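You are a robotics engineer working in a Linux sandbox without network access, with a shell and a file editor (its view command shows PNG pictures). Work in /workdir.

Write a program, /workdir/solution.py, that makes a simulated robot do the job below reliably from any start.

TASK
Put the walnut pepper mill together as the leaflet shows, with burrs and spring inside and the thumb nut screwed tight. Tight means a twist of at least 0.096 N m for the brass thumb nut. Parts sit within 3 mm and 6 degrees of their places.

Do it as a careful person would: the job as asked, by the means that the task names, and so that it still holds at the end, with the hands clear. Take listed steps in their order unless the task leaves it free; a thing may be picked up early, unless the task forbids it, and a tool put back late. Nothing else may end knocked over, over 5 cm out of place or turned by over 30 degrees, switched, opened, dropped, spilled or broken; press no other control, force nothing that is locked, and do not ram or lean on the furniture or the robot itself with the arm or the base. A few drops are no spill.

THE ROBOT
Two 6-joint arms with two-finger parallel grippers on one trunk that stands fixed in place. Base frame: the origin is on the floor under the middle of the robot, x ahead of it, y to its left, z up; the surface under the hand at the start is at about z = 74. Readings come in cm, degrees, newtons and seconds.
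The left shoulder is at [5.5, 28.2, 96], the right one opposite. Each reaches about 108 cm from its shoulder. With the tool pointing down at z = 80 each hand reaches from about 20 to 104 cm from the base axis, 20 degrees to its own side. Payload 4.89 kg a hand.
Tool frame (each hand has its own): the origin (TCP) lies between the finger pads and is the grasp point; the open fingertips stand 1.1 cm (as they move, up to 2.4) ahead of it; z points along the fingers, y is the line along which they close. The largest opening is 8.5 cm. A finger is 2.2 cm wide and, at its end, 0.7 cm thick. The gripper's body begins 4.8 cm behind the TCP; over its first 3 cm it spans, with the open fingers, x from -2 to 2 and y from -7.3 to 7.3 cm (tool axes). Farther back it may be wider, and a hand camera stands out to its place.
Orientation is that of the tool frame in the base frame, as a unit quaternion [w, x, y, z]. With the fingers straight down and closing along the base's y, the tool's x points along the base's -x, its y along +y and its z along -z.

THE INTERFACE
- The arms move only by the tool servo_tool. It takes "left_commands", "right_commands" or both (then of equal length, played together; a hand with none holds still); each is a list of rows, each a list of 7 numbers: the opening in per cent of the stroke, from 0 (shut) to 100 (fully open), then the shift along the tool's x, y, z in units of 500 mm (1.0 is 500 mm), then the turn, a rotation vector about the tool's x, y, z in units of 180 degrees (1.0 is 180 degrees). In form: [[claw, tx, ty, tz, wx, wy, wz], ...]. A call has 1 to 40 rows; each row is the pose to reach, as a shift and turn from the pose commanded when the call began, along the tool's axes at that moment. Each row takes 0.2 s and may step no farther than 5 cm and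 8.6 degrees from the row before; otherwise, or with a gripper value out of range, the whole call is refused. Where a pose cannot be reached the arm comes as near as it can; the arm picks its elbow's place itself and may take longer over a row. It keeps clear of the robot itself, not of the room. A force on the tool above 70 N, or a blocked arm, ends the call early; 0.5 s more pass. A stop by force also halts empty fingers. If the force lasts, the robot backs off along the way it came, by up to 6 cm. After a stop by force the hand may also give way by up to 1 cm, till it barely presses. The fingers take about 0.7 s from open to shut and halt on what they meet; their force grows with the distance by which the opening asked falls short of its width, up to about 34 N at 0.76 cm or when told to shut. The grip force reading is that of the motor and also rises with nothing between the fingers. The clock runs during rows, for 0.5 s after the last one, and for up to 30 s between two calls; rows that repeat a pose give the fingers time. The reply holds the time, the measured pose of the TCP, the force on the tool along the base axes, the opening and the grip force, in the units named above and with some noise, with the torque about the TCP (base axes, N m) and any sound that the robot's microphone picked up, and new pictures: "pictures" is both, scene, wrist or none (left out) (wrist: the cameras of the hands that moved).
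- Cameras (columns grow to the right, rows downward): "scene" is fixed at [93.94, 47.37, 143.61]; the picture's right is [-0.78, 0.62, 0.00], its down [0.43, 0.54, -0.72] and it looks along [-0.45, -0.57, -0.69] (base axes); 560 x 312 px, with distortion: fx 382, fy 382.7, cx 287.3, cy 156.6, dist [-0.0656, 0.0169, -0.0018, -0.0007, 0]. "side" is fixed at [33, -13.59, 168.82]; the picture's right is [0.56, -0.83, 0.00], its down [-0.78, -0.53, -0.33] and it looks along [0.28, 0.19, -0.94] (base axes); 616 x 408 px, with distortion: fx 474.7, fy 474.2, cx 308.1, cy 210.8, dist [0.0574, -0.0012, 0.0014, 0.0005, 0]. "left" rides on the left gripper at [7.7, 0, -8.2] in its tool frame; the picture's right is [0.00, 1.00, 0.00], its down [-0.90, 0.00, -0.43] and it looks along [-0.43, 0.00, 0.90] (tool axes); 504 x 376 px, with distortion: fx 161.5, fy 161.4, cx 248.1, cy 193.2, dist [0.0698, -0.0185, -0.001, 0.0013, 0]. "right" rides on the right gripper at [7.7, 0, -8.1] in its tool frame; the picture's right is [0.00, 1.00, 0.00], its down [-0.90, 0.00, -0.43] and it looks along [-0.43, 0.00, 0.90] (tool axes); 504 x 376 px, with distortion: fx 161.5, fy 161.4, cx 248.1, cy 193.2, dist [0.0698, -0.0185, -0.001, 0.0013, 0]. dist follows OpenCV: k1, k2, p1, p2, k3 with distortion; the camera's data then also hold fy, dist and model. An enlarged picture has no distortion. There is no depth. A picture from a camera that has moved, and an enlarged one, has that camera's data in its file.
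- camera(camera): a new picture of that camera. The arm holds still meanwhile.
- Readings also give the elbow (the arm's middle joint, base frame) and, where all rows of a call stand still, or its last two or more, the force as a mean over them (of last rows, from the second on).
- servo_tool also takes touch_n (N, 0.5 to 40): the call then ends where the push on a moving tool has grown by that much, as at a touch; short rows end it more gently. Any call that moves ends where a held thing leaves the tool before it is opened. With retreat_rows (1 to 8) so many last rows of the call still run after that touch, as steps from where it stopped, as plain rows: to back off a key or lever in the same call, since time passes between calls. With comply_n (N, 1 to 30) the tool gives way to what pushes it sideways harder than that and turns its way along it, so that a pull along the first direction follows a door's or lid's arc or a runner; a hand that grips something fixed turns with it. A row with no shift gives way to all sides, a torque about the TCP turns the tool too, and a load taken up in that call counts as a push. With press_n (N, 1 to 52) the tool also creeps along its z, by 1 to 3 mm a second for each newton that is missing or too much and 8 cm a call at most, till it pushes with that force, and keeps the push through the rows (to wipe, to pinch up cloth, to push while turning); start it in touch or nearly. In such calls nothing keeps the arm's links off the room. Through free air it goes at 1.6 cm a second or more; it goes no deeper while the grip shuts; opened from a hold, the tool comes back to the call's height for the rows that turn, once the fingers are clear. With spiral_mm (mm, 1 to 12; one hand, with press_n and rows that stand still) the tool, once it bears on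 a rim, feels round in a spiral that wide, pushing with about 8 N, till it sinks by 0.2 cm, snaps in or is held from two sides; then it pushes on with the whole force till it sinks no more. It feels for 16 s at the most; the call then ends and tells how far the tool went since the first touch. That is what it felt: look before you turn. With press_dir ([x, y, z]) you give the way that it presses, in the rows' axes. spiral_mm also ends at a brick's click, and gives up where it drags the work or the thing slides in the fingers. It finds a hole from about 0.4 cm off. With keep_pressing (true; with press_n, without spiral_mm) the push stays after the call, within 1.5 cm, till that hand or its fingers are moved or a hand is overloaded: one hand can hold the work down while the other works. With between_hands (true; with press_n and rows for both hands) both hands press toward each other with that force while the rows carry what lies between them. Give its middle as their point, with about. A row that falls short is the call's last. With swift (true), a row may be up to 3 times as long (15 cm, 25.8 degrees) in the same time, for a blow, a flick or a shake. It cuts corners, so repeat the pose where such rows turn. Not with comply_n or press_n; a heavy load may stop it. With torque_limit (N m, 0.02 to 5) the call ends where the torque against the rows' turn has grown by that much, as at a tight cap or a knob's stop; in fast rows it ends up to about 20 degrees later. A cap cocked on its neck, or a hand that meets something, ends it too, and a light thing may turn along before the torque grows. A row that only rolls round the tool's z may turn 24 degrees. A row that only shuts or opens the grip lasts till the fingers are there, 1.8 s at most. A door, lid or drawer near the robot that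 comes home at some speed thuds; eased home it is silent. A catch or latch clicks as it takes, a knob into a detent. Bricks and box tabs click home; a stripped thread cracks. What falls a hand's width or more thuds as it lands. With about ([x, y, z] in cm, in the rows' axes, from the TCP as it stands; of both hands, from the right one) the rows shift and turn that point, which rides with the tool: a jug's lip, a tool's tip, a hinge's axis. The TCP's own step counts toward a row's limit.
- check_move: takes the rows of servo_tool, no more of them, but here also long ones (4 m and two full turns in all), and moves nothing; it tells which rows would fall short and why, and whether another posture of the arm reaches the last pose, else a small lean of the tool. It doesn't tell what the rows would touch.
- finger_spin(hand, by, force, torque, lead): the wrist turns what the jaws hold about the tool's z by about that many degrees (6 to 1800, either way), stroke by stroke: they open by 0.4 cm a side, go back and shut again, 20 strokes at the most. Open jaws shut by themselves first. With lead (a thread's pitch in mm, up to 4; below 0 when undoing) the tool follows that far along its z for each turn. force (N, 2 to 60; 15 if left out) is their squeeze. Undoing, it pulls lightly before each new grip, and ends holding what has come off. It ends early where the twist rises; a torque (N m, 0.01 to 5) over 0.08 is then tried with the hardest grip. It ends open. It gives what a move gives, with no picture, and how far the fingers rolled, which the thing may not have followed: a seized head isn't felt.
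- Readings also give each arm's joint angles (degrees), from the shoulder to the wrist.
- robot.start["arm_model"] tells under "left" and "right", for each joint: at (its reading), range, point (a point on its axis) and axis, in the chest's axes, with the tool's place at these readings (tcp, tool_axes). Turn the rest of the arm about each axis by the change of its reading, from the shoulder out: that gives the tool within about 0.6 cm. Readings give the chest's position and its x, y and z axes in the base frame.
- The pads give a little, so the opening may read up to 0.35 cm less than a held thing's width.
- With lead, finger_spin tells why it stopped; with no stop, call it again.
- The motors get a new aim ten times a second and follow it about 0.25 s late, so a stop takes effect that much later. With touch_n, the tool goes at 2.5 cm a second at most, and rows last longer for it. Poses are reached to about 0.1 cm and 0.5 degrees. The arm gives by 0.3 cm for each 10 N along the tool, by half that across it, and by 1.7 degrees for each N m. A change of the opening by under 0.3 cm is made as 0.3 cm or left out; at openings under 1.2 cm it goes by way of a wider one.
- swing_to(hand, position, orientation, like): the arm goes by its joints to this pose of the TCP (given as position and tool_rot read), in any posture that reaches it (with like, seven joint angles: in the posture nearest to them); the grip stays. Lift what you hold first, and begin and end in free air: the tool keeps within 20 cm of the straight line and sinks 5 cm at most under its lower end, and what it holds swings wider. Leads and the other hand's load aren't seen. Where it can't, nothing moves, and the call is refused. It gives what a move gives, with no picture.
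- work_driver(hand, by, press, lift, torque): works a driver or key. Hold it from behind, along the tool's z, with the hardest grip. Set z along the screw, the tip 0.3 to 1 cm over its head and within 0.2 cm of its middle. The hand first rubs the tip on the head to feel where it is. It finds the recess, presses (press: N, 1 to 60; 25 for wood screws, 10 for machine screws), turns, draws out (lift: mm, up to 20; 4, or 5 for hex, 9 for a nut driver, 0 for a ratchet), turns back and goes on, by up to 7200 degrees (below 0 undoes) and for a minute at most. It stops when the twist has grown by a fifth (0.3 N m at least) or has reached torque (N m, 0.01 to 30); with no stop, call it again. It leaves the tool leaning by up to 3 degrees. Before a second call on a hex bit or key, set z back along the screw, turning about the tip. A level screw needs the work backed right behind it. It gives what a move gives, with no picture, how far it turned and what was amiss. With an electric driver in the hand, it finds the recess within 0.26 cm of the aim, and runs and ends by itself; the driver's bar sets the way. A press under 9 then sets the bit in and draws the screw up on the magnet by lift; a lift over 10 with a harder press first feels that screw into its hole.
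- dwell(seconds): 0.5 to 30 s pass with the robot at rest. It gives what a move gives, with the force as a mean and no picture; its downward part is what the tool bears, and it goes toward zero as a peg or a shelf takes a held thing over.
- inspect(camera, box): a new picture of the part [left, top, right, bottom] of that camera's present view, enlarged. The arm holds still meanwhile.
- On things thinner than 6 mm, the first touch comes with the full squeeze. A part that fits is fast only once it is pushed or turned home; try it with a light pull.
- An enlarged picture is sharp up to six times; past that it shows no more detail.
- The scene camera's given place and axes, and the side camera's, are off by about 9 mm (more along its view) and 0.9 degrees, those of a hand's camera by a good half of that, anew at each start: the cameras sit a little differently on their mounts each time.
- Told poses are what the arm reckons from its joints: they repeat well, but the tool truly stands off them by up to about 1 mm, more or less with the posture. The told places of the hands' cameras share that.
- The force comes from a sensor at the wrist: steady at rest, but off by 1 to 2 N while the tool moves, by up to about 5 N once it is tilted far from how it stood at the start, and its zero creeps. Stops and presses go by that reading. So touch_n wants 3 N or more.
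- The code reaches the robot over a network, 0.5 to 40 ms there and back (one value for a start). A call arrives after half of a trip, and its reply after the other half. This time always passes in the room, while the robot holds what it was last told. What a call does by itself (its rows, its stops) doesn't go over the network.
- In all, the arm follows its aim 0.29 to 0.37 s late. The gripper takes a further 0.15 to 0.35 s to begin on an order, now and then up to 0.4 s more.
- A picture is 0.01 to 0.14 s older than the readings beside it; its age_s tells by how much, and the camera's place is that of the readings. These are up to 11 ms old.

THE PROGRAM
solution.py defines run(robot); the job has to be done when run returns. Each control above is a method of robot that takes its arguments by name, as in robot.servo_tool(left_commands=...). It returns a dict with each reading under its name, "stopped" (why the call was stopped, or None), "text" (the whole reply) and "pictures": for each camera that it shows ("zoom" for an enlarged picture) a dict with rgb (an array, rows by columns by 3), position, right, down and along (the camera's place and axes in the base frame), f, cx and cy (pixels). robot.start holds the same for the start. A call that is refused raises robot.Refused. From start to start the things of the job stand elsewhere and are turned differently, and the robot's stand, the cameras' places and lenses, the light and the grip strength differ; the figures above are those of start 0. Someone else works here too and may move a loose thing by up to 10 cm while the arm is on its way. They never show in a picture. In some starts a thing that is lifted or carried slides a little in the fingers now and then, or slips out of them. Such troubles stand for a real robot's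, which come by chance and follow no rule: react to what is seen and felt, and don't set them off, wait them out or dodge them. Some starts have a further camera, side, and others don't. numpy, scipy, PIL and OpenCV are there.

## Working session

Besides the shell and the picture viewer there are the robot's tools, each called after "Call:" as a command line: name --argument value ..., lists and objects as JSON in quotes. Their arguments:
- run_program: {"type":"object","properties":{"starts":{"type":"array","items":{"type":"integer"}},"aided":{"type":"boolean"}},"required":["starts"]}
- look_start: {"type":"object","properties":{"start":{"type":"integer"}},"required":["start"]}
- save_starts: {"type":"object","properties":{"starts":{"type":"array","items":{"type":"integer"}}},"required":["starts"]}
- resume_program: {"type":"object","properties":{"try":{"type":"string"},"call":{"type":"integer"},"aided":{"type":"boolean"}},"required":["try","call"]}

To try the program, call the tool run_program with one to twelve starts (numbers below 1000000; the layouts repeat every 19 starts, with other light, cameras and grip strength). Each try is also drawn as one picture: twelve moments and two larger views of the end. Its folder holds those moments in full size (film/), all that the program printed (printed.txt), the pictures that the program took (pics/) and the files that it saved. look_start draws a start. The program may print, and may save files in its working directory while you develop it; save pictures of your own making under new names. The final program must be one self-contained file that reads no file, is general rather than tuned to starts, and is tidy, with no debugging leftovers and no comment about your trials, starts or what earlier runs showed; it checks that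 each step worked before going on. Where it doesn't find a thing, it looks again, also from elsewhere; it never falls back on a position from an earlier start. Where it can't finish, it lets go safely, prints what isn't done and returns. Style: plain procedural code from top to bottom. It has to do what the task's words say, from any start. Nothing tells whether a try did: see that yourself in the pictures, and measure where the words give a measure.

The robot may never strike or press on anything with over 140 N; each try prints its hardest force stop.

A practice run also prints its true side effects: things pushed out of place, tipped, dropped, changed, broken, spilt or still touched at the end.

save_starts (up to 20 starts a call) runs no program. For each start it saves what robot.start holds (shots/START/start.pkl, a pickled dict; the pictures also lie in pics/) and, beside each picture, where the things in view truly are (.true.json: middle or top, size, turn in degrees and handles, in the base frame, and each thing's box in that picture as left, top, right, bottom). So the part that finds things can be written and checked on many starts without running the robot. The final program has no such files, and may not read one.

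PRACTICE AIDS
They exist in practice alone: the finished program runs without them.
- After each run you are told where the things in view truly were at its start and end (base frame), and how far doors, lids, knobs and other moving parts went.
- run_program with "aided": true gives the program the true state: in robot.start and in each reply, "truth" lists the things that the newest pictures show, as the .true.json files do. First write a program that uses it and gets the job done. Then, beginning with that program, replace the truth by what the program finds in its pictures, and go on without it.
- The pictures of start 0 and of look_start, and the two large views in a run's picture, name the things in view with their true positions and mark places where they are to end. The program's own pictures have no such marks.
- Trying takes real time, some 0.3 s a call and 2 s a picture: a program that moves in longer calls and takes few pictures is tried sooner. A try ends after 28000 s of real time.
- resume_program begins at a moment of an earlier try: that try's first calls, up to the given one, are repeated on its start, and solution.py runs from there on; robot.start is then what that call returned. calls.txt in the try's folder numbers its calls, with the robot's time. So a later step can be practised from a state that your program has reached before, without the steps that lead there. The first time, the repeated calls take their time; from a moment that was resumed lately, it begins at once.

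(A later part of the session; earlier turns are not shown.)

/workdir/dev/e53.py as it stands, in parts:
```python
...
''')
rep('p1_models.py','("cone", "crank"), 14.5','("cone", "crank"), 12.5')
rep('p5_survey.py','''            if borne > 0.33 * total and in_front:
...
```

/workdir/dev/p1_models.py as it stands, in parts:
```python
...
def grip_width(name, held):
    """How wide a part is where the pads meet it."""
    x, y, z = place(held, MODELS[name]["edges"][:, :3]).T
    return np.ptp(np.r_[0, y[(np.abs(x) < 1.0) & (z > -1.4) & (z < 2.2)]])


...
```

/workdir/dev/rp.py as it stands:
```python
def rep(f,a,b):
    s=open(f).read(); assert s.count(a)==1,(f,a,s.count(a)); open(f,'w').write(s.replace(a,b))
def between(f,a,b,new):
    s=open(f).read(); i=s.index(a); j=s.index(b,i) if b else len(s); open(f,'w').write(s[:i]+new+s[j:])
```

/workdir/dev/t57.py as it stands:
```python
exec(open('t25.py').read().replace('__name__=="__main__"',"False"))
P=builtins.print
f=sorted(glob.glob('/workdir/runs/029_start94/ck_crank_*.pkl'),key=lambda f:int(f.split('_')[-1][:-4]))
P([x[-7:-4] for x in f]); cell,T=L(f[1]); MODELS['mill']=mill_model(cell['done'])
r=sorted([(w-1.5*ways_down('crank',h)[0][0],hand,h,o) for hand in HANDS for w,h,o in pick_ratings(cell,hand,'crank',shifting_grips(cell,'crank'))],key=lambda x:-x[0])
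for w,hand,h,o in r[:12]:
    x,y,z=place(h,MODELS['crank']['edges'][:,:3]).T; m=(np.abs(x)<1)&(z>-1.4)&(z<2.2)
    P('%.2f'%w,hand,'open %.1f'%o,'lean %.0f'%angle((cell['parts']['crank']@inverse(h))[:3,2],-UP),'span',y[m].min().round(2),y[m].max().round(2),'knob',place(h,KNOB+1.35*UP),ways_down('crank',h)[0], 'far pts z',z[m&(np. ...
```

```bash
cd /workdir/dev; cat p7_work.py p8_main.py
```

```text
# ---------------------------------------------------------------- taking and mounting

def check_load(cell, hand):
    arm = cell["arms"][hand]
    if not width_fits(*arm["load"], arm["width"]):
        raise Trouble("the %s is not in the fingers as it should be" % arm["load"][0])


def measure_part(cell, name, views):
    """Measure a loose part in a far view, or in that and a close one, which has the last word on how it lies."""
    model, expected, close = MODELS[name], cell["parts"][name], len(views) > 1
    reach, favour = (0.5, 0.15) if close else (2.0, 0.5)
    pose = fit_resting(cell, name, views, place(expected, model["middle"]), reach, expected, favour)
    if np.divide(*support([(model, views[-1])], pose, 2.5)) < max(0.45 - 0.05 * mistakes_at(cell, name, expected), 0.3):
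        raise mistake(cell, name, "is not where it was seen")
    if angle(pose[:3, 2], UP) < 5:
        pose = stood_up(pose, place(pose, model["middle"]))
    if name == "ring":
        pose = ring_way_up(cell, views if close else [], pose, expected)
    cell["parts"][name] = at_rest(cell, name, pose)


def nearest_twin(cell, name, pose, other):
    """Of the turns about its bore that make no odds to a grip, the one that brings a part nearest to another pose."""
    with_crank = name == "crank" or name == "mill" and "crank" in cell["done"]
    period = 360 if with_crank else 90 if name in KEYED and pose[2, 2] > 0.7 else 2
    return max(spins(pose, range(0, 360, period)), key=lambda twin: twin[:3, 0] @ other[:3, 0])


def grasp(cell, name, plan, hands):
    """Close a hand on a part; plan chooses hand, grip and opening.  Gives the hand, or None if no plan holds."""
    views = []
    for close in (False, True):
        chosen = plan(cell, name, hands)
        if chosen is None:
            return None
        hand, held, opening = chosen
        hands, arm, before = [hand], cell["arms"][hand], cell["parts"][name]
        park(cell, OTHER[hand])
        tool = before @ inverse(held)
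        travel(cell, hand, back_off(tool, 3.5) if close else lifted(tool, safe_height(cell, hand, tool)), opening)
        if not on_shaft(cell, name):
            views.append(look(cell, hand, place(before, MODELS[name]["skin"]), 0.6 if close else 1.5))
            measure_part(cell, name, views)
    part = cell["parts"][name]
    twin = nearest_twin(cell, name, part, before)
    if angle(before[:3, 2], twin[:3, 2]) > 20 or angle(before[:3, 0], twin[:3, 0]) > 50:
        return None
    tool = twin @ inverse(held)
    held = inverse(tool) @ part
    move(cell, hand, back_off(tool, 2.5), 1.0)
    if move(cell, hand, tool, 0.5, touch_n=6) and np.linalg.norm(arm["pose"][:3, 3] - tool[:3, 3]) > 0.3:
        raise Trouble("the fingers met something on their way to the %s" % name)
    set_jaws(cell, hand, 0)
    if not width_fits(name, held, arm["width"]):
        set_jaws(cell, hand, opening)
        raise lose(cell, name, before[:3, 3])
    arm["load"] = name, held
    del cell["parts"][name]
    return hand


def take(cell, name, plan, hands=HANDS):
    hand = grasp(cell, name, plan, hands)
    if hand:
        move(cell, hand, shifted(cell["arms"][hand]["aim"], 2.5 * UP), 0.8)
        check_load(cell, hand)
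        if not askew(cell["arms"][hand]["load"][1]):
            find_in_hand(cell, hand)
    return hand


def let_go(cell, hand, pose):
    """Open the fingers and lift the hand; the load is then taken to lie at that pose."""
    arm = cell["arms"][hand]
    name, held = arm["load"]
    arm["load"], arm["screwing"], cell["parts"][name] = None, False, pose
    set_jaws(cell, hand, max(arm["width"], grip_width(name, held)) + 1.2)
    rise(cell, hand)


def set_down(cell, hand):
    """Put the load down on a free spot of the board, and look for it again if it is left to fall over."""
    name, held = cell["arms"][hand]["load"]
    park(cell, OTHER[hand])
    part = plan_set_down(cell, hand)
    tool = part @ inverse(held)
    travel(cell, hand, shifted(tool, 1.5 * UP))
    move(cell, hand, shifted(tool, -0.05 * UP), 0.1, touch_n=3.5)
    let_go(cell, hand, part)
    tilt = angle(part[:3, 2], UP)
    if tilt < 12:
        cell["parts"][name] = at_rest(cell, name, stood_up(part, part[:3, 3]))
    elif all(abs(tilt - rest) > 12 for rest in (*TOPPLED.get(name, ()), 180)):
        cell["missing"][name] = part[:3, 3]
        survey(cell)


def shift(cell, name):
    """Move a part to a handier place or nearer to upright.

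    Where no hand can get at it, it is first looked for again; if it is still there, what is in the way is moved.
    """
    parts = cell["parts"]
    near = sorted(parts.keys() - cell["missing"].keys(), key=lambda n: np.linalg.norm((parts[n] - parts[name])[:2, 3]))
    for count, other in itertools.product((1, 3), near[:4] if mistakes_at(cell, name, parts[name]) else [name]):
        rest = {each: pose for each, pose in parts.items() if each == name or each not in [other, *near[:count]]}
        if plan_shift(dict(cell, parts=rest), name) and plan_shift(cell, other):
            hand = take(cell, other, plan_shift)
            if hand:
                set_down(cell, hand)
            return
    raise mistake(cell, name, "lies where no hand can get at it")


def steer(cell, hand, goal):
    """Bring the tool to a pose as closely as the arm can, correcting by its readings."""
    arm = cell["arms"][hand]
    move(cell, hand, goal, 1.0)
    for _ in range(3):
        miss = goal[:3, 3] - arm["pose"][:3, 3]
        if np.hypot(*miss[:2]) < 0.05:
            break
        aim = shifted(arm["aim"], miss * [1, 1, 0])
        servo(cell, hand, [shifted(aim, 0.3 * UP), aim, aim])


def sight_seat(cell, hand):
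    """Hover by the shaft and measure it and the load; gives the load's pose if it could sink to the foot's underside."""
    name, held = cell["arms"][hand]["load"]
    mill, choices = cell["parts"]["mill"], {}
    for spin, worth in seat_ratings(cell, hand, name, held, range(0, 360, 90 if name in KEYED else 15)).items():
        tool = spins(mill, [spin])[0] @ inverse(held)
        if name == "crank" and "nut" in cell["parts"]:
            to_nut = place(inverse(mill), cell["parts"]["nut"][:3, 3])
            worth -= max(level(spin) @ to_nut, 0) * 100 / np.linalg.norm(to_nut) ** 3
        choices[spin] = worth, lifted(tool, safe_height(cell, hand, tool))
    if not choices:
        raise Trouble("the %s can't be brought to its seat with this grip" % name)
    spin, views = views_of_mill(cell, hand, choices, 0.4, place(mill, MODELS["foot"]["skin"]))
    check_load(cell, hand)
    fit_mill(cell, views)
    find_in_hand(cell, hand)
    held = cell["arms"][hand]["load"][1]
    if name == "nut" and (np.hypot(*held[:2, 3]) > 0.5 or angle(held[:3, 2], -UP) > 8):
        raise Trouble("the nut has slid too far in the fingers to be turned")
    return spins(cell["parts"]["mill"], [spin])[0]


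def lowest_release(cell, hand, tool):
    """How far down the shaft the hand can bring its load before it would touch the mill."""
    arm = cell["arms"][hand]
    name, points = arm["load"][0], place(cell["parts"]["mill"], MODELS["mill"]["edges"][:, :3])
    for height in SEAT[name] + np.arange(0, 1.6, 0.05):
        above = [shifted(tool, (height + more) * UP) for more in (0, 1, 3, 6)]
        if all(posture(arm, pose, 4) and clearance(cell, gripper_boxes(pose, arm["width"]),
                                                    (points, np.ones(len(points)))) > 0.1 for pose in above):
            return height
    raise Trouble("the %s can't be brought down to its seat with this grip" % name)


def sweep(cell, hand, pose, axis, by):
    """Turn the load about the shaft to either side of a pose, as far as the arm can, and back to it."""
    angles = by * np.r_[np.linspace(0, -1, 6), np.linspace(-1, 1, 11), np.linspace(1, 0, 6), 0]
    poses = [turned(pose, spin * UP, axis) for spin in angles]
    things = obstacles(cell, hand, ["mill"])
    servo(cell, hand, [pose for pose in poses if room_at(cell, hand, pose, 2.0, things, leeway=4) > 0.1] or [pose])


def lower(cell, hand, line, height, step):
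    """Feel the way down till the load is at that height over the foot's underside; gives the height reached."""
    arm = cell["arms"][hand]
    if height < arm["aim"][2, 3] - line[2, 3]:
        move(cell, hand, shifted(line, height * UP), step, touch_n=4)
    return arm["pose"][2, 3] - line[2, 3]


def thread(cell, hand, seat, hops):
    """Lower the load down the shaft by touch; tells whether it got to its seat.

    Where it catches, it is lifted a little and tried close by.  A square hole is turned to and fro on the shaft's
    shoulder till it drops on, and then once more through its play, which leaves the shaft true to it.
    """
    arm = cell["arms"][hand]
    name, held = arm["load"]
    tool = seat @ inverse(held)
    goal, slack = (SEAT[name] + 0.1, 0.6) if name == "nut" else (lowest_release(cell, hand, tool), 0.22)
    travel(cell, hand, lifted(tool, safe_height(cell, hand, tool)))
    steer(cell, hand, shifted(tool, (SHAFT_TOP + 0.4) * UP))
    centred = shifted(arm["aim"], (tool[2, 3] - arm["aim"][2, 3]) * UP)
    for count, hop in enumerate(hops):
        line = shifted(centred, turn([0, 0, heading_of(tool[:3, 0])]) @ hop)
        if count:
            move(cell, hand, shifted(arm["aim"], 0.4 * UP), 0.2)
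            move(cell, hand, shifted(line, (arm["aim"][2, 3] - line[2, 3]) * UP))
        reached = lower(cell, hand, line, max(goal, SHOULDER - 0.6), 0.1)
        if name in KEYED and abs(reached - SHOULDER) < 0.4:
            sweep(cell, hand, shifted(line, (reached - 0.15) * UP), seat[:3, 3], KEY_PLAY * (1 + count % 3))
            reached = lower(cell, hand, line, SHOULDER - 0.6, 0.1)
        if reached < SHOULDER - 0.4:
            if name in KEYED:
                sweep(cell, hand, arm["aim"], seat[:3, 3], KEY_PLAY)
            if lower(cell, hand, line, goal + 1.2, 0.5) < goal + 1.4:
                lower(cell, hand, line, goal, 0.1)
        check_load(cell, hand)
        if arm["pose"][2, 3] - line[2, 3] < goal + slack + 0.03 * count:
            return True
    return False


def bring_to_seat(cell, hand):
    """Thread the load on the shaft, measuring anew and searching wider where it won't go; gives its pose."""
    name = cell["arms"][hand]["load"][0]
    for radius, first in ((0.12, 0), (0.25, 0), (0.18, 45)):
        seat = sight_seat(cell, hand)
        if thread(cell, hand, seat, [np.zeros(3)] + [radius * level(first + way) for way in (0, 180, 90, 270)]):
            if name in KEYED:
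                cell["parts"]["mill"] = seat
            return seat @ frame(SEAT[name] * UP)
    raise Trouble("the %s catches on the shaft" % name)


def seated(cell, hand, name):
    """Look for a part on the shaft; tells whether it is down on its seat."""
    cell["parts"].pop(name, None)
    height = find_on_shaft(cell, hand, name)
    if height is None:
        cell["missing"].setdefault(name, cell["parts"]["mill"][:3, 3] + [5, 0, 0])
        return False
    cell["missing"].pop(name, None)
    return height < dict(spring=0.7, crank=0.6).get(name, 0.27)


def count_in(cell, name):
    """From now on a seated part is a piece of the mill."""
    part, mill = cell["parts"].pop(name), cell["parts"]["mill"]
    if name == "crank":
        cell["parts"]["mill"] = frame(mill[:3, 3], turn([0, 0, heading_of(part[:3, 0])]))
    cell["done"].append(name)
    MODELS["mill"] = mill_model(cell["done"])
    print("the %s is on" % name)


def confirm(cell, hand, name):
    if not seated(cell, hand, name):
        raise Trouble("the %s is not on its seat" % name)
    count_in(cell, name)


# ---------------------------------------------------------------- the nut

def steady_mill(cell, hand):
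    """Slide the open fingers round the foot and shut them."""
    arm, (_, tool) = cell["arms"][hand], max(holds(cell, hand), key=lambda hold: hold[0], default=(0, None))
    if tool is None:
        raise Trouble("there is no room to steady the mill")
    park(cell, OTHER[hand])
    travel(cell, hand, stand_off(tool, 8), STROKE)
    arm["steadies"] = True
    if move(cell, hand, tool, 0.5, touch_n=6) and np.linalg.norm(arm["pose"][:3, 3] - tool[:3, 3]) > 0.3:
        raise lose(cell, "mill", cell["parts"]["mill"][:3, 3])
    set_jaws(cell, hand, WIDTH["mill"] + 0.6)
    set_jaws(cell, hand, 0)
    if abs(arm["width"] - WIDTH["mill"]) > 0.45:
        raise lose(cell, "mill", cell["parts"]["mill"][:3, 3])


def leave_mill(cell, hand):
    arm = cell["arms"][hand]
    set_jaws(cell, hand, STROKE)
    move(cell, hand, stand_off(arm["aim"], 8), 1.0)
    arm["steadies"] = False


def spin_nut(cell, hand, by, seat):
    """Turn the nut stroke by stroke, then roll the open hand back and centre it; tells whether the twist rose."""
    arm = cell["arms"][hand]
    reply = control(cell, "finger_spin", hand=hand, by=by, force=20, torque=1.9 * TIGHT, lead=PITCH_MM * np.sign(by))
    arm["aim"], roll = arm["pose"], reply[hand + "_joint angles"][6] * arm["side"]
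    notice_slips(cell)
    set_jaws(cell, hand, WIDTH["nut"] + 1.0)
    servo(cell, hand, spins(lifted(arm["aim"], arm["aim"][2, 3] + 0.2), np.linspace(0, roll, 2 + int(abs(roll) / 8))))
    arm["load"] = "nut", upright_grip("nut", heading_of(arm["aim"][:3, 0]), 0, 0.1)
    move(cell, hand, seat @ inverse(arm["load"][1]))
    return "twist" in (reply["stopped"] or "")


def twist_felt(cell, hand, readings):
    return np.mean([control(cell, "dwell", seconds=0.5)[hand + "_wrist_torque"][2] for _ in range(readings)])


def prove_twist(cell, hand):
    """Turn the nut on in small steps with the hardest grip; gives the twist that it has stood."""
    arm = cell["arms"][hand]
    at_ease, twists = twist_felt(cell, hand, 6), [0.0]
    set_jaws(cell, hand, 0)
    check_load(cell, hand)
    while len(twists) < 28 and twists[-1] < 1.9 * TIGHT:
        servo(cell, hand, spins(arm["aim"], (1.5, 1.5)))
        twists.append(twist_felt(cell, hand, 3) - at_ease)
    set_jaws(cell, hand, WIDTH["nut"] + 1.0)
    return max(twists)


def screw_down(cell, hand):
    """Run the nut down its thread and tighten it; a nut that binds early is backed off and started again."""
    arm, bindings = cell["arms"][hand], 0
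    nut, seat = (arm["pose"] @ arm["load"][1])[:3, 3], place(cell["parts"]["mill"], SEAT["nut"] * UP)
    to_go, seat = nut[2] - seat[2], frame(seat + (nut - seat) * [0.5, 0.5, 0])
    for count, by in enumerate([150] + [600] * 11):
        bound = spin_nut(cell, hand, by, seat)
        to_go -= 0 if bound else by / 360 * PITCH_MM / 10
        if bound and to_go > 0.4 and count < 5:
            spin_nut(cell, hand, -180, seat)
        elif bound or to_go < -0.25:
            twist, bindings = prove_twist(cell, hand), bindings + bound
            print("the nut stands a twist of %.2f N m" % twist)
            if twist > 1.4 * TIGHT or bindings == 3:
                return
    raise Trouble("the nut does not come tight")


def fasten(cell):
    """One hand steadies the foot while the other puts the nut on and screws it tight."""
    hands = [hand for hand in HANDS if any(holds(cell, OTHER[hand]))]
    if not hands:
        return shift(cell, "mill")
    if on_shaft(cell, "nut"):
        steady_mill(cell, OTHER[hands[0]])
        hand = grasp(cell, "nut", plan_mount, hands[:1])
        if hand is None:
            raise Trouble("no hand can get at the nut")
    else:
        if plan_mount(cell, "nut", hands) is None:
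            return shift(cell, "nut")
        hand = take(cell, "nut", plan_mount, hands)
        if hand is None:
            return
        steady_mill(cell, OTHER[hand])
        bring_to_seat(cell, hand)
    cell["arms"][hand]["screwing"] = True
    screw_down(cell, hand)
    let_go(cell, hand, cell["parts"]["mill"] @ frame(SEAT["nut"] * UP))
    park(cell, hand)
    leave_mill(cell, OTHER[hand])
    park(cell, OTHER[hand])
    confirm(cell, hand, "nut")


# ---------------------------------------------------------------- the job

def free_hands(cell):
    """Lift both hands clear; a hand lets go of a nut that is on its thread."""
    for hand, arm in cell["arms"].items():
        if arm["screwing"]:
            cell["missing"]["nut"] = arm["pose"][:3, 3]
            let_go(cell, hand, arm["pose"] @ arm["load"][1])
        if not arm["steadies"]:
            rise(cell, hand)
    for hand, arm in cell["arms"].items():
        if arm["steadies"]:
            park(cell, OTHER[hand])
            leave_mill(cell, hand)
            rise(cell, hand)


def recover(cell, name, mishaps):
    """After a mishap: free the hands, find out where things are, and put down what is still held."""
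    free_hands(cell)
    if cell["missing"].get(name) is not None and "mill" not in cell["missing"]:
        empty = [hand for hand, arm in cell["arms"].items() if not arm["load"]]
        hand = empty[(mishaps + (cell["parts"]["mill"][1, 3] > 0)) % len(empty)]
        park(cell, OTHER[hand])
        if seated(cell, hand, name) and name != "nut":
            return count_in(cell, name)
    if cell["missing"] or not on_shaft(cell, name):
        survey(cell)
    for hand, arm in cell["arms"].items():
        if arm["load"] and "mill" not in cell["missing"]:
            set_down(cell, hand)


def stands_well(cell):
    """Whether the mill stands flat, clear of the board's edge, and where both hands can work on it."""
    mill = cell["parts"]["mill"]
    if angle(mill[:3, 2], UP) > 4 or on_board(cell, mill[:3, 3], -2) != on_board(cell, mill[:3, 3], 2.5):
        return False
    cell["crank_headings"] = crank_headings(cell)
    if cell["done"]:
        return bool(cell["crank_headings"])
    above = frame(place(mill, (SHAFT_TOP + 9) * UP), tool_rot(180))
    return len(cell["crank_headings"]) >= 3 and all(posture(arm, above) for arm in cell["arms"].values())


def advance(cell, name):
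    """Take the next step with a part."""
    for needed in ("mill", name):
        if needed in cell["missing"]:
            raise Trouble("the %s has not been found" % needed)
    if not stands_well(cell):
        shift(cell, "mill")
    elif name == "nut":
        fasten(cell)
    elif plan_mount(cell, name) is None:
        shift(cell, name)
    else:
        hand = take(cell, name, plan_mount)
        if hand:
            let_go(cell, hand, bring_to_seat(cell, hand))
            confirm(cell, hand, name)


def put_on(cell, name):
    mishaps, troubled = 0, False
    for _ in range(30):
        try:
            if troubled:
                recover(cell, name, mishaps)
            else:
                advance(cell, name)
            troubled = False
        except Trouble as trouble:
            print(trouble)
            mishaps, troubled = mishaps + 1, True
        if name in cell["done"]:
            return
    raise Trouble("the %s could not be put on" % name)


def withdraw(cell):
    """Put down whatever is still held, on a free spot or else right below, and take both hands out of the way."""
    for step, hand in itertools.product(("free", "set down", "lower", "park"), HANDS):
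        arm = cell["arms"][hand]
        try:
            if step == "free":
                free_hands(cell)
            elif step == "park":
                park(cell, hand)
            elif arm["load"] and step == "set down":
                set_down(cell, hand)
            elif arm["load"]:
                move(cell, hand, shifted(arm["aim"], (TABLE + 2 - arm["aim"][2, 3]) * UP), 0.5, touch_n=4)
                let_go(cell, hand, arm["pose"] @ arm["load"][1])
        except Trouble as trouble:
            print(trouble)


def run(robot):
    cell = dict(robot=robot, arms={hand: make_arm(robot.start, hand) for hand in HANDS}, parts={}, done=[],
                missing=dict.fromkeys(("mill", *ORDER)), mistakes=[], ring_flips=0, crank_headings=[])
    MODELS["mill"] = mill_model([])
    try:
        find_board(cell)
        survey(cell)
        for name in ORDER:
            put_on(cell, name)
    except Trouble as trouble:
        print(trouble)
    if "board" in cell:
        withdraw(cell)
    undone = [name for name in ORDER if name not in cell["done"]]
    print("not done: " + ", ".join(undone) if undone else "the mill is put together")
```

```bash
cd /workdir/dev; cat p2_fit.py p5_survey.py; OMP_NUM_THREADS=1 python t57.py
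```

```text
# ---------------------------------------------------------------- matching shapes to pictures

def make_view(rgb, pose, f, cx, cy, blocks=()):
    """A pinhole picture with its colour gradients; blocks are boxes that hide what is behind them."""
    image = cv2.GaussianBlur(np.float32(rgb), (0, 0), 1.1)
    gx, gy = (cv2.Sobel(image, cv2.CV_32F, *d, scale=0.125) for d in ((1, 0), (0, 1)))
    xx, xy, yy = (gx * gx).sum(2), (gx * gy).sum(2), (gy * gy).sum(2)
    floor = max(2.5 * np.sqrt(np.percentile(xx + yy, 40)), 2.0)
    return dict(rgb=rgb, image=image, tensor=np.dstack([xx, xy, yy]), floor=floor, pose=pose, f=f,
                centre=np.array([cx, cy]), blocks=blocks, maps={})


def project(view, points):
    p = (np.asarray(points, float) - view["pose"][:3, 3]) @ view["pose"][:3, :3]
    depth = np.maximum(p[..., 2:], 0.5)
    return view["centre"] + view["f"] * p[..., :2] / depth, depth[..., 0]


def ray(view, pixels):
    flat = (np.asarray(pixels, float) - view["centre"]) / view["f"]
    return np.concatenate([flat, np.ones_like(flat[..., :1])], -1) @ view["pose"][:3, :3].T


def sample(image, pixels):
    return cv2.remap(image, np.float32(pixels), None, cv2.INTER_LINEAR)


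def blocked(view, points):
    hidden = np.zeros(len(points), bool)
    for to_box, half in view["blocks"]:
        start = place(to_box, view["pose"][:3, 3])
        step = place(to_box, points) - start + 1e-9
        a, b = (-half - start) / step, (half - start) / step
        enter, leave = np.minimum(a, b).max(1), np.maximum(a, b).min(1)
        hidden |= (enter < leave) & (enter < 0.995) & (leave > 0)
    return hidden


def outline(model, pose, view):
    """The edges that a model shows in a view: points, pixels, pixel normals and lengths in cm."""
    eye = place(inverse(pose), view["pose"][:3, 3])
    edges = model["edges"]
    look = eye - edges[:, :3]
    a, b = (look * edges[:, 6:9]).sum(1), (look * edges[:, 9:12]).sum(1)
    edges = edges[(a * b < 0) | ((edges[:, 13] > 0) & (a > 0))]
    look = unit(eye - edges[:, :3])
    steps = 0.05 + model["size"] * np.linspace(0, 1, 22) ** 2
    edges = edges[~solid_at(model, edges[:, None, :3] + look[:, None] * steps[:, None]).any(1)]
    points = place(pose, edges[:, :3])
    pixels, depth = project(view, points)
    along = (project(view, points + 0.01 * edges[:, 3:6] @ pose[:3, :3].T)[0] - pixels) * 100
    length = edges[:, 12] * np.linalg.norm(along, axis=1) * depth / view["f"]
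    keep = (pixels > 3).all(1) & (pixels < np.array(view["image"].shape[1::-1]) - 4).all(1) & ~blocked(view, points)
    return points[keep], pixels[keep], unit(along[keep])[:, ::-1] * [1, -1], length[keep]


def nearest_edges(view, pixels, normals, spread):
    """For each outline point: how far along its normal the picture has an edge, and how sure that is."""
    reach = int(2.5 * spread) + 2
    offsets = np.arange(-reach, reach + 1.0)
    tensor = sample(view["tensor"], pixels[:, None] + normals[:, None] * offsets[:, None])
    nx, ny = normals[:, :1], normals[:, 1:]
    across = np.maximum(tensor[..., 0] * nx * nx + 2 * tensor[..., 1] * nx * ny + tensor[..., 2] * ny * ny, 0)
    total = tensor[..., 0] + tensor[..., 2] + 1e-6
    strength = np.sqrt(across)
    sure = (across / total) ** 4 * across / (across + view["floor"] ** 2)
    left, middle, right = strength[:, :-2], strength[:, 1:-1], strength[:, 2:]
    peak = (middle > left) & (middle >= right)
    where = offsets[1:-1] + 0.5 * (left - right) / np.minimum(left + right - 2 * middle, -1e-6) * peak
    worth = peak * sure[:, 1:-1] * np.exp(-0.5 * (where / spread) ** 2)
    best = np.argmax(worth * middle ** 0.3, 1)
    rows = np.arange(len(best))
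    return where[rows, best], worth[rows, best]


def refine(pairs, pose, loose, spreads=(6, 4, 3, 2, 2, 1.5, 1.5)):
    """Move a pose till the model's edges lie on those of the pictures.

    pairs are (model, view); loose gives how far the pose may be off along and about x, y and z.
    """
    pivot = pairs[0][0]["middle"]
    moved = np.zeros(6)
    stiffness = np.diag(1 / np.r_[loose[:3], np.radians(loose[3:])] ** 2)
    for spread in spreads:
        centre = place(pose, pivot)
        normal, right = stiffness.copy(), -stiffness @ moved
        for model, view in pairs:
            points, pixels, normals, length = outline(model, pose, view)
            if len(points) < 3:
                continue
            gap, worth = nearest_edges(view, pixels, normals, spread)
            depth = project(view, points)[1][:, None]
            slope = (normals * (pixels - view["centre"])).sum(1, keepdims=True)
            push = np.c_[view["f"] * normals, -slope] / depth @ view["pose"][:3, :3].T
            rows = np.c_[push, np.cross(points - centre, push)]
            weight = worth * length * view["f"] / depth[:, 0] / 12 / spread ** 2
            normal += rows.T @ (rows * weight[:, None])
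            right += rows.T @ (gap * weight)
        step = np.linalg.solve(normal, right)
        moved += step
        pose = shifted(turned(pose, np.degrees(step[3:]), centre), step[:3])
    return pose


def support(pairs, pose, spread=1.5):
    """How much of the outline the pictures bear out: (cm borne out, cm in all)."""
    found = total = 0.0
    for model, view in pairs:
        _, pixels, normals, length = outline(model, pose, view)
        if len(pixels) >= 3:
            found += nearest_edges(view, pixels, normals, spread)[1] @ length
            total += length.sum()
    return found, max(total, 1e-6)


def edge_field(view, blur):
    """The picture's thinned edges as doubled directions, smeared over blur pixels."""
    blur = round(1.3 ** round(np.log(max(blur, 0.9)) / np.log(1.3)), 2)
    maps = view["maps"]
    if 0 not in maps:
        xx, xy, yy = np.moveaxis(view["tensor"], 2, 0)
        total = xx + yy
        across = 0.5 * np.arctan2(2 * xy, xx - yy)
        step = np.dstack([np.cos(across), np.sin(across)])
        here = np.dstack(np.meshgrid(np.arange(xx.shape[1]), np.arange(xx.shape[0])))
        thin = (total >= sample(total, here + step)) & (total > sample(total, here - step))
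        strong = thin * total / (total + view["floor"] ** 2) ** 2
        maps[0] = np.float32(np.dstack([(xx - yy) * strong, 2 * xy * strong]))
    if blur not in maps:
        field = cv2.GaussianBlur(maps[0], (0, 0), blur) * np.float32(2.5 * blur)
        maps[blur] = field / np.maximum(np.linalg.norm(field, axis=2, keepdims=True), 1)
    return maps[blur]


def scan(pairs, pose, shifts, step, count=120):
    """The outline's match at each of many shifts of a pose: (cm borne out for each, cm in all)."""
    found, total = np.zeros(len(shifts)), 1e-6
    for model, view in pairs:
        points, _, normals, length = outline(model, pose, view)
        if len(points) < 3:
            continue
        pick = np.searchsorted(np.cumsum(length), (np.arange(count) + 0.5) / count * length.sum())
        nx, ny = np.float32(normals[pick].T)
        rot, eye = view["pose"][:3, :3], view["pose"][:3, 3]
        local, moves = np.float32((points[pick] - eye) @ rot), np.float32(shifts @ rot)
        field = edge_field(view, 0.55 * step * view["f"] / local[:, 2].mean())
        for first in range(0, len(shifts), 8000):
            x, y, z = (moves[first:first + 8000, k, None] + local[:, k] for k in range(3))
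            seen = cv2.remap(field, x / z * np.float32(view["f"]) + np.float32(view["centre"][0]),
                             y / z * np.float32(view["f"]) + np.float32(view["centre"][1]), cv2.INTER_LINEAR)
            found[first:first + 8000] += (seen[..., 0] @ (nx * nx - ny * ny) + seen[..., 1] @ (2 * nx * ny)) \
                * length.sum() / count
        total += length.sum()
    return found, total


def settle(pairs, poses, shifts, step, loose, keep=4):
    """The best fit from several starting poses, each tried at all shifts: (pose, share borne out)."""
    starts = []
    for pose in poses:
        found, total = scan(pairs, pose, shifts, step)
        starts.append((found.max() - 0.2 * total, shifted(pose, shifts[found.argmax()])))
    fits = []
    for _, pose in sorted(starts, key=lambda s: -s[0])[:keep]:
        pose = refine(pairs, pose, loose)
        found, total = support(pairs, pose)
        fits.append((found - 0.3 * total, pose, found / total))
    return max(fits, key=lambda s: s[0])[1:]


# ---------------------------------------------------------------- finding the board and the parts

TABLE, BOARD_BEVEL = 74.0, 0.25
BOARD_MODEL = make_model([(body([(1, -BOARD[2]), (1, -BOARD_BEVEL)], oblong(*BOARD[:2], (BOARD_CORNER,) * 2)), None)], 0.5)
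SURVEY_HEIGHT, SURVEY_HALF, SURVEY_GRAIN = 40.0, 22.0, 0.05
STATIONS = ((-6, 16), (-6, -16), (-1, 0), (-22, 18), (-22, -18), (-6, 36), (-6, -36))


def find_board(cell):
    """Look down with both hands from well above the table, check their cameras and fit the board's outline."""
    for ahead in (62, 72, 52):
        for hand, arm in cell["arms"].items():
            move(cell, hand, lifted(arm["aim"], TABLE + 36))
            move(cell, hand, frame([ahead, 22 * arm["side"], TABLE + 36], tool_rot(180)))
        if not all([calibrate(cell, hand) for hand in HANDS]):
            continue
        views = [snap(cell, hand, [0, 0, *arm["size"]]) for hand, arm in cell["arms"].items()]
        middle = frame([ahead + 3, 0, TABLE + BOARD[2]])
        pose, share = settle([(BOARD_MODEL, view) for view in views], spins(middle, range(-12, 13, 3)),
                             lattice([18, 24, 1.5], 0.7), 0.7, [2, 2, 2, 0.01, 0.01, 3])
        if share > 0.35:
            top = middle[2, 3] if abs(pose[2, 3] - middle[2, 3]) < 0.3 else pose[2, 3]
            cell["board"] = frame([*pose[:2, 3], top], turn([0, 0, heading_of(pose[:3, 0])]))
            return
    raise Trouble("the board is not to be seen")


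def overview(cell, hand, middle):
    """A sharp view straight down on a square of the table, pieced together from enlarged pictures."""
    arm, top = cell["arms"][hand], cell["board"][2, 3]
    park(cell, OTHER[hand])
    stand = frame([middle[0] + 3.5, middle[1], top + SURVEY_HEIGHT - 8], tool_rot(180))
    while posture(arm, stand) is None:
        stand = eased(arm, stand, 0.2)
    travel(cell, hand, stand, STROKE)
    eye, middle = (arm["pose"] @ arm["lens"])[:3, 3], np.r_[middle[:2], top]
    count, f = int(2 * SURVEY_HALF / SURVEY_GRAIN), (eye[2] - top) / SURVEY_GRAIN
    down = dict(pose=frame(eye, tool_rot(90)), f=f, centre=count / 2 + (eye - middle)[1::-1] / SURVEY_GRAIN)
    floor = eye + (eye[2] - top) * ray(down, np.dstack(np.meshgrid(np.arange(count), np.arange(count))))
    colours, weights = np.zeros((count, count, 3)), np.zeros((count, count))
    half = SURVEY_HALF * np.array([1 / 3, 1 / 2, 0])
    for x, y in ((x, y) for x in (-2, 0, 2) for y in (-1, 1)):
        tile = look(cell, hand, middle + half * ([x, y, 0] + CORNERS), 1.5)
        pixels = project(tile, floor)[0]
        inside = np.minimum(pixels, np.array(tile["rgb"].shape[1::-1]) - 1 - pixels).min(2)
        weight = np.clip(inside / 40, 0, 1) ** 2
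        colours += weight[..., None] * sample(tile["rgb"], pixels)
        weights += weight
    view = make_view(colours / np.maximum(weights, 1e-9)[..., None], down["pose"], f, *down["centre"], tile["blocks"])
    return tidy_overview(cell, dict(view, floor_points=floor), weights > 0)


def tidy_overview(cell, view, covered):
    """Note the board's grey, and drop the edges that the board's rim and the view's own border make."""
    floor = view["floor_points"]
    board = view["image"][on_board(cell, floor, -1) & covered]
    rim = on_board(cell, floor, 0.25) & ~on_board(cell, floor, -0.25)
    keep = cv2.erode(np.uint8(covered), np.ones((9, 9))) * np.where(rim, 0.01, 1)
    return dict(view, tensor=np.float32(view["tensor"] * keep[..., None]),
                grey=np.percentile(board, 40, axis=0) if len(board) > 5000 else np.full(3, 170.0))


def busyness(cell, view, radius):
    """How much a view from above has, within a radius of each place, of sharp edges in several directions."""
    xx, xy, yy = np.moveaxis(view["tensor"], 2, 0)
    weight = (xx + yy) / (xx + yy + (4 * view["floor"]) ** 2) ** 2
    xx, xy, yy = (cv2.GaussianBlur(np.float32(part * weight), (0, 0), radius / SURVEY_GRAIN) for part in (xx, xy, yy))
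    before_leaflet = place(inverse(cell["board"]), view["floor_points"])[..., 0] < BOARD[0] + 2
    return np.float32(((xx + yy) / 2 - np.hypot((xx - yy) / 2, xy)) * radius * before_leaflet)


def ways_to_lie(cell, name, spot, step):
    """Lists of rotations for a part that stands, lies toppled, is upside down or leans on the board's edge."""
    headings = np.arange(0, 360, step)
    if name == "crank":
        ways = [[turn([0, 0, heading]) @ turn(tip) for heading in headings]
                for tip in ([0, 0, 0], [90, 0, 0], [-90, 0, 0], [0, -163, 0])]
    else:
        period = dict(mill=360 if "crank" in cell["done"] else 90, cone=180).get(name, 1)
        spun = [turn([0, 0, heading]) for heading in headings if heading < period]
        toppled = [turn(level(heading) * tilt) for heading in headings for tilt in TOPPLED.get(name, ())]
        ways = [spun, toppled, [rot @ turn([180, 0, 0]) for rot in spun if name not in ("mill", "spring")]]
    for outward in (cell["board"][:3, :3] @ level(heading) for heading in range(0, 360, 90)):
        if spot is not None and MODELS[name]["half"][0] > 1.5 and on_board(cell, spot - 3 * outward) \
                and not on_board(cell, spot + 1.5 * outward):
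            ways.append([turn(np.cross(UP, outward) * (27 if name == "ring" else 18)) @ rot for rot in ways[0]])
    return [way for way in ways if way]


def slid_to(eye, points, heights):
    """Points moved along their lines of sight to these heights."""
    return eye + (points - eye) * ((heights - eye[2]) / (points[..., 2] - eye[2]))[..., None]


def colour_match(name, view, pose):
    """From 0 to 1: how well the picture has a part's colours at a pose, taking the board as grey."""
    core = MODELS[name]["core"]
    colours = sample(view["image"], project(view, place(pose, core))[0][None]) / view["grey"]
    hue, tint, light = cv2.cvtColor(np.float32(colours), cv2.COLOR_RGB2HSV)[0].T
    walnut = (hue > 6) & (hue < 27) & (tint > 0.2) | (light < 0.3)
    brass, glare = (hue > 29) & (hue < 66) & (tint > 0.45), (light > 1.1) & (tint < 0.5)
    plain, knob = tint < 0.3, (core[:, 0] > 4) & (core[:, 2] > 0.7)
    if name == "crank":
        return min((brass | glare)[~knob].mean() / 0.55, walnut[knob].mean() / 0.55, 1)
    right = dict(cone=plain & (light > 0.7), ring=plain & (light < 0.75) | (light < 0.35), spring=plain,
                 barrel=walnut, disc=brass | glare, head=walnut, nut=brass).get(name, plain | walnut)
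    return min(right.mean() / 0.55, 1)


def likely_places(cell, name, view, busy):
    """Where a part's middle may be, from a scan of all busy places of a view from above."""
    model, eye, step = MODELS[name], view["pose"][:3, 3], 0.2
    reach = int(min(model["half"].max(), 2.5) / SURVEY_GRAIN)
    floor = view["floor_points"][::4, ::4][cv2.dilate(np.uint8(busy), np.ones((reach, reach)))[::4, ::4] > 0]
    zones = np.floor((floor[:, :2] - eye[:2]) / 15 + 0.5) @ [1, 10]
    found = []
    for rot in sum(ways_to_lie(cell, name, None, 15 if model["size"] > 6.5 else 30), []):
        rise = ((model["middle"] - model["skin"]) @ rot[2]).max()
        middles = slid_to(eye, floor, cell["board"][2, 3] + rise)
        middles = slid_to(eye, middles, ground(cell, middles, 0.5) + rise)
        for zone in np.unique(zones):
            group = middles[zones == zone]
            pose = frame(group.mean(0) - rot @ model["middle"], rot)
            borne, total = scan([(model, view)], pose, group - group.mean(0), step, 60)
            for _ in range(2):
                best = borne.argmax()
                colour = colour_match(name, view, shifted(pose, group[best] - group.mean(0)))
                found.append((borne[best] * (0.3 + 0.7 * colour) - 0.15 * total, group[best]))
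                borne[np.abs(group - group[best]).max(1) < 2] = 0
    places = []
    for worth, middle in sorted(found, key=lambda pair: -pair[0]):
        if worth > 0 and len(places) < 5 and all(np.linalg.norm(middle - other) > 1.8 for other in places):
            places.append(middle)
    return places


def looseness(cell, name, pose):
    """How far a resting part's pose may be off along and about x, y and z."""
    skin = place(pose, MODELS[name]["skin"])
    by_edge = on_board(cell, skin, 0.3).any() and not on_board(cell, place(pose, MODELS[name]["middle"]), -0.5)
    standing = angle(pose[:3, 2], UP) < 5 and not by_edge
    return [0.3, 0.3, 0.015, 0.3, 0.3, 4] if standing else [0.3, 0.3, 0.08, 4, 4, 4]


def fit_resting(cell, name, views, middle, reach, expected=None, favour=0.0):
    """Try every way in which a part may lie about a point; gives the best one as the last view shows it.

    The way up of an expected pose is given some favour.
    """
    model, eye = MODELS[name], views[-1]["pose"][:3, 3]
    pairs, fits = [(model, view) for view in views], []
    ways = [] if expected is None else [[expected]]
    for rots in ways_to_lie(cell, name, middle, 9):
        spot = middle
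        for _ in range(2):
            pose = at_rest(cell, name, frame(spot - rots[0] @ model["middle"], rots[0]))
            spot = slid_to(eye, spot, place(pose, model["middle"])[2])
        ways.append([frame(spot - rot @ model["middle"], rot) for rot in rots])
    for poses in ways:
        loose = looseness(cell, name, poses[0])
        joint = settle(pairs, poses, lattice([reach, reach, 0], 0.08), 0.08, loose, 3)[0]
        borne = total = 0
        for pair in pairs:
            pose = refine([pair], joint, loose) if len(pairs) > 1 else joint
            borne, total = np.add((borne, total), support([pair], pose))
        as_expected = expected is not None and angle(pose[:3, 2], expected[:3, 2]) < 30
        fits.append(((borne - 0.4 * total) / total ** 0.5 + favour * as_expected, pose))
    return max(fits, key=lambda fit: fit[0])[1]


def guesses(cell, view, names):
    """(worth, name, pose, view) for each fit of a part that a view from above bears out."""
    found = []
    for name in names:
        busy = busyness(cell, view, 0.6 if MODELS[name]["half"][1] < 2 else 1.6)
        for middle in likely_places(cell, name, view, busy > 0.015):
            pose = fit_resting(cell, name, [view], middle, max(1.6, 0.2 * MODELS[name]["size"]))
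            borne, total = support([(MODELS[name], view)], pose)
            borne *= 0.3 + 0.7 * colour_match(name, view, pose)
            borne *= min(sample(busy, project(view, place(pose, MODELS[name]["core"]))[0][None]).max() / 0.03, 1)
            in_front = place(inverse(cell["board"]), place(pose, MODELS[name]["middle"]))[0] < BOARD[0] + 1
            if borne > 0.33 * total and in_front:
                like_any_edge = name == "spring" and abs(pose[2, 2]) < 0.5
                found.append(((borne - 0.25 * total) * (0.6 if like_any_edge else 1), name, pose, view))
    return found


def covered_by(view, name, pose):
    """The coarse cells of a view that a part covers."""
    return set(map(tuple, np.int32(project(view, place(pose, MODELS[name]["core"]))[0] * SURVEY_GRAIN / 0.5)))


def sort_out(found):
    """One pose for each part, the best borne out first, such that no two claim the same place."""
    parts = {}
    for _, name, pose, view in sorted(found, key=lambda guess: -guess[0]):
        if name not in parts:
            covered = covered_by(view, name, pose)
            if all(len(covered & covered_by(view, *other)) < 0.45 * len(covered) for other in parts.items()):
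                parts[name] = pose
    return parts


def mistakes_at(cell, name, pose):
    """How often a part has been sought at about this pose in vain."""
    middle = MODELS[name]["middle"]
    return sum(name == other and np.linalg.norm(place(pose - tried, middle)) < 1.5 for other, tried in cell["mistakes"])


def mistake(cell, name, why):
    cell["mistakes"].append((name, cell["parts"][name]))
    return lose(cell, name, cell["parts"][name][:3, 3], why)


def survey(cell):
    """Look the table over and place all loose parts anew, from one station after another till none is missing."""
    in_hand = [arm["load"][0] for arm in cell["arms"].values() if arm["load"]]
    names = [name for name in ("mill", *ORDER) if name not in in_hand + cell["done"] and not on_shaft(cell, name)]
    stations = list(place(cell["board"], [[x, y, 0] for x, y in STATIONS]))
    stations[2:2] = [spot for spot in cell["missing"].values() if spot is not None][:1]
    found, parts = [], {}
    for count, middle in enumerate(stations):
        hand = HANDS[int(middle[1] < cell["board"][1, 3])]
        try:
            found += guesses(cell, overview(cell, OTHER[hand] if cell["arms"][hand]["load"] else hand, middle), names)
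        except Trouble as trouble:
            print(trouble)
        doubts = [mistakes_at(cell, name, pose) for _, name, pose, _ in found]
        parts = sort_out([(guess[0] / (1 + doubt), *guess[1:]) for guess, doubt in zip(found, doubts)
                          if doubt < 2 or count == len(stations) - 1])
        if count > 0 and all(name in parts for name in cell["missing"]):
            break
    if "mill" in parts and "mill" not in cell["missing"] and \
            np.linalg.norm((parts["mill"] - cell["parts"]["mill"])[:3, 3]) < 0.6:
        del parts["mill"]
    cell["parts"].update(parts)
    cell["missing"] = {name: spot for name, spot in cell["missing"].items() if name not in parts}


def teeth_showing(views, pose):
    """Whether the ring's top has the light tips of its teeth: 1 if so, -1 if not, 0 if the views don't show it."""
    bearings = np.radians(np.arange(360))
    circle, ripples = np.c_[np.cos(bearings), np.sin(bearings), np.zeros(360)], []
    for view in views:
        eye, tips = place(inverse(pose), view["pose"][:3, 3]), 1.11 * circle + 1.66 * UP
        sight = tips[:, None] + unit(eye - tips)[:, None] * np.linspace(0.15, 4, 25)[:, None]
        clear = ~solid_at(MODELS["ring"], sight).any(1) & ~blocked(view, place(pose, tips))
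        for radius in np.arange(1.02, 1.21, 0.03) if clear.mean() > 0.3 and eye[2] > 4 else ():
            light = sample(view["image"], project(view, place(pose, radius * circle + 1.65 * UP))[0][None])[0].sum(1) + 1
            ripple = light / np.convolve(np.r_[light[-10:], light, light[:9]], np.ones(20) / 20, "valid") - 1
            ripples.append(2 * abs((ripple * np.exp(18j * bearings))[clear].mean()))
    return np.sign(max(ripples) - 0.1) if ripples else 0


def ring_way_up(cell, views, pose, expected):
    """The ring's outline is the same at both ends: choose the end by its teeth, or else as expected."""
    ends = [pose, pose @ frame(1.8 * UP, turn([180, 0, 0]))]
    least = -1 if cell["ring_flips"] < 4 and abs(pose[2, 2]) > 0.7 else 0
    pose = max(ends, key=lambda end: 2 * max(teeth_showing(views, end), least) + 0.5 * end[:3, 2] @ expected[:3, 2])
    cell["ring_flips"] += pose[2, 2] < -0.5 < expected[2, 2]
    return pose


['333', '368', '401', '434', '467', '500', '518']
0.35 right open 8.0 lean 46 span -5.66 0.73 knob [0.174 0.    2.085] (np.float64(0.045), np.float64(45.0)) far pts z 1.85
0.34 left open 8.0 lean 46 span -5.66 0.73 knob [0.174 0.    2.085] (np.float64(0.045), np.float64(45.0)) far pts z 1.85
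0.24 right open 8.0 lean 46 span -0.73 5.66 knob [-0.174  0.     2.085] (np.float64(0.045), np.float64(-45.0)) far pts z 1.85
0.21 right open 8.1 lean 36 span -5.74 0.73 knob [0.034 0.    2.087] (np.float64(0.055), np.float64(55.0)) far pts z 1.68
0.20 left open 8.1 lean 36 span -5.74 0.73 knob [0.034 0.    2.087] (np.float64(0.055), np.float64(55.0)) far pts z 1.68
0.11 right open 8.1 lean 36 span -0.73 5.74 knob [-0.034  0.     2.087] (np.float64(0.055), np.float64(-55.0)) far pts z 1.68
-0.03 right open 8.1 lean 26 span -5.79 0.73 knob [-0.088  0.     2.03 ] (np.float64(0.1651213884426001), np.float64(60.0)) far pts z 1.45
-0.05 left open 8.1 lean 26 span -5.79 0.73 knob [-0.088  0.     2.03 ] (np.float64(0.1651213884426001), np.float64(60.0)) far pts z 1.45
-0.06 right open 7.3 lean 46 span -5.66 0.73 knob [0.174 0.    2.085] (np.float64(0.045), np.float64(45.0)) far pts z 1.85
-0.07 left open 7.3 lean 46 span -5.66 0.73 knob [0.174 0.    2.085] (np.float64(0.045), np.float64(45.0)) far pts z 1.85
-0.09 right open 7.4 lean 36 span -5.74 0.73 knob [0.034 0.    2.087] (np.float64(0.055), np.float64(55.0)) far pts z 1.68
-0.10 left open 7.4 lean 36 span -5.74 0.73 knob [0.034 0.    2.087] (np.float64(0.055), np.float64(55.0)) far pts z 1.68
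```

```bash
cd /workdir/dev; python - <<'E'
from rp import *
rep('p1_models.py','''    return np.ptp(np.r_[0, y[(np.abs(x) < 1.0) & (z > -1.4) & (z < 2.2)]])''','''    return np.ptp(np.r_[0, y[(np.abs(x) < 1.0) & (np.abs(y) < 3.7) & (z > -1.4) & (z < 2.2)]])''')
E
OMP_NUM_THREADS=1 python t57.py; cat lg.sh; ls /workdir/runs | tail -15
```

```text
['333', '368', '401', '434', '467', '500', '518']
0.18 right open 3.1 lean 46 span -5.66 0.73 knob [0.174 0.    2.085] (np.float64(0.045), np.float64(45.0)) far pts z 1.85
0.17 left open 3.1 lean 46 span -5.66 0.73 knob [0.174 0.    2.085] (np.float64(0.045), np.float64(45.0)) far pts z 1.85
0.16 right open 3.1 lean 36 span -5.74 0.73 knob [0.034 0.    2.087] (np.float64(0.055), np.float64(55.0)) far pts z 1.68
0.15 left open 3.1 lean 36 span -5.74 0.73 knob [0.034 0.    2.087] (np.float64(0.055), np.float64(55.0)) far pts z 1.68
0.07 right open 3.1 lean 46 span -0.73 5.66 knob [-0.174  0.     2.085] (np.float64(0.045), np.float64(-45.0)) far pts z 1.85
0.06 right open 3.1 lean 36 span -0.73 5.74 knob [-0.034  0.     2.087] (np.float64(0.055), np.float64(-55.0)) far pts z 1.68
-0.03 right open 3.1 lean 26 span -5.79 0.73 knob [-0.088  0.     2.03 ] (np.float64(0.1651213884426001), np.float64(60.0)) far pts z 1.45
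-0.05 left open 3.1 lean 26 span -5.79 0.73 knob [-0.088  0.     2.03 ] (np.float64(0.1651213884426001), np.float64(60.0)) far pts z 1.45
-0.12 right open 2.4 lean 46 span -5.66 0.73 knob [0.174 0.    2.085] (np.float64(0.045), np.float64(45.0)) far pts z 1.85
-0.13 right open 3.1 lean 26 span -0.73 5.79 knob [0.088 0.    2.03 ] (np.float64(0.1651213884426001), np.float64(-60.0)) far pts z 1.45
-0.13 left open 2.4 lean 46 span -5.66 0.73 knob [0.174 0.    2.085] (np.float64(0.045), np.float64(45.0)) far pts z 1.85
-0.14 right open 2.4 lean 36 span -5.74 0.73 knob [0.034 0.    2.087] (np.float64(0.055), np.float64(55.0)) far pts z 1.68
#!/bin/bash
# lg.sh RUN T0 T1 : compact log between robot times
awk -v a=$2 -v b=$3 '$1>=a && $1<=b' /workdir/runs/$1*/log.txt | grep -v " view \|dwell" | sed "s/servo_tool/st/; s/; the command.*//; s/ {}//; s/{'touch_n': \([0-9.]*\)}/t\1/; s/ T \[[^]]*\]//; s/(.* hand): the force on the tool changed by as much as was asked/TOUCH/" | cut -c1-${4:-150}
028_start74
028_start75
028_start76
029_start119
029_start77
029_start78
029_start79
029_start80
029_start83
029_start84
029_start85
029_start86
029_start87
029_start89
029_start94
```

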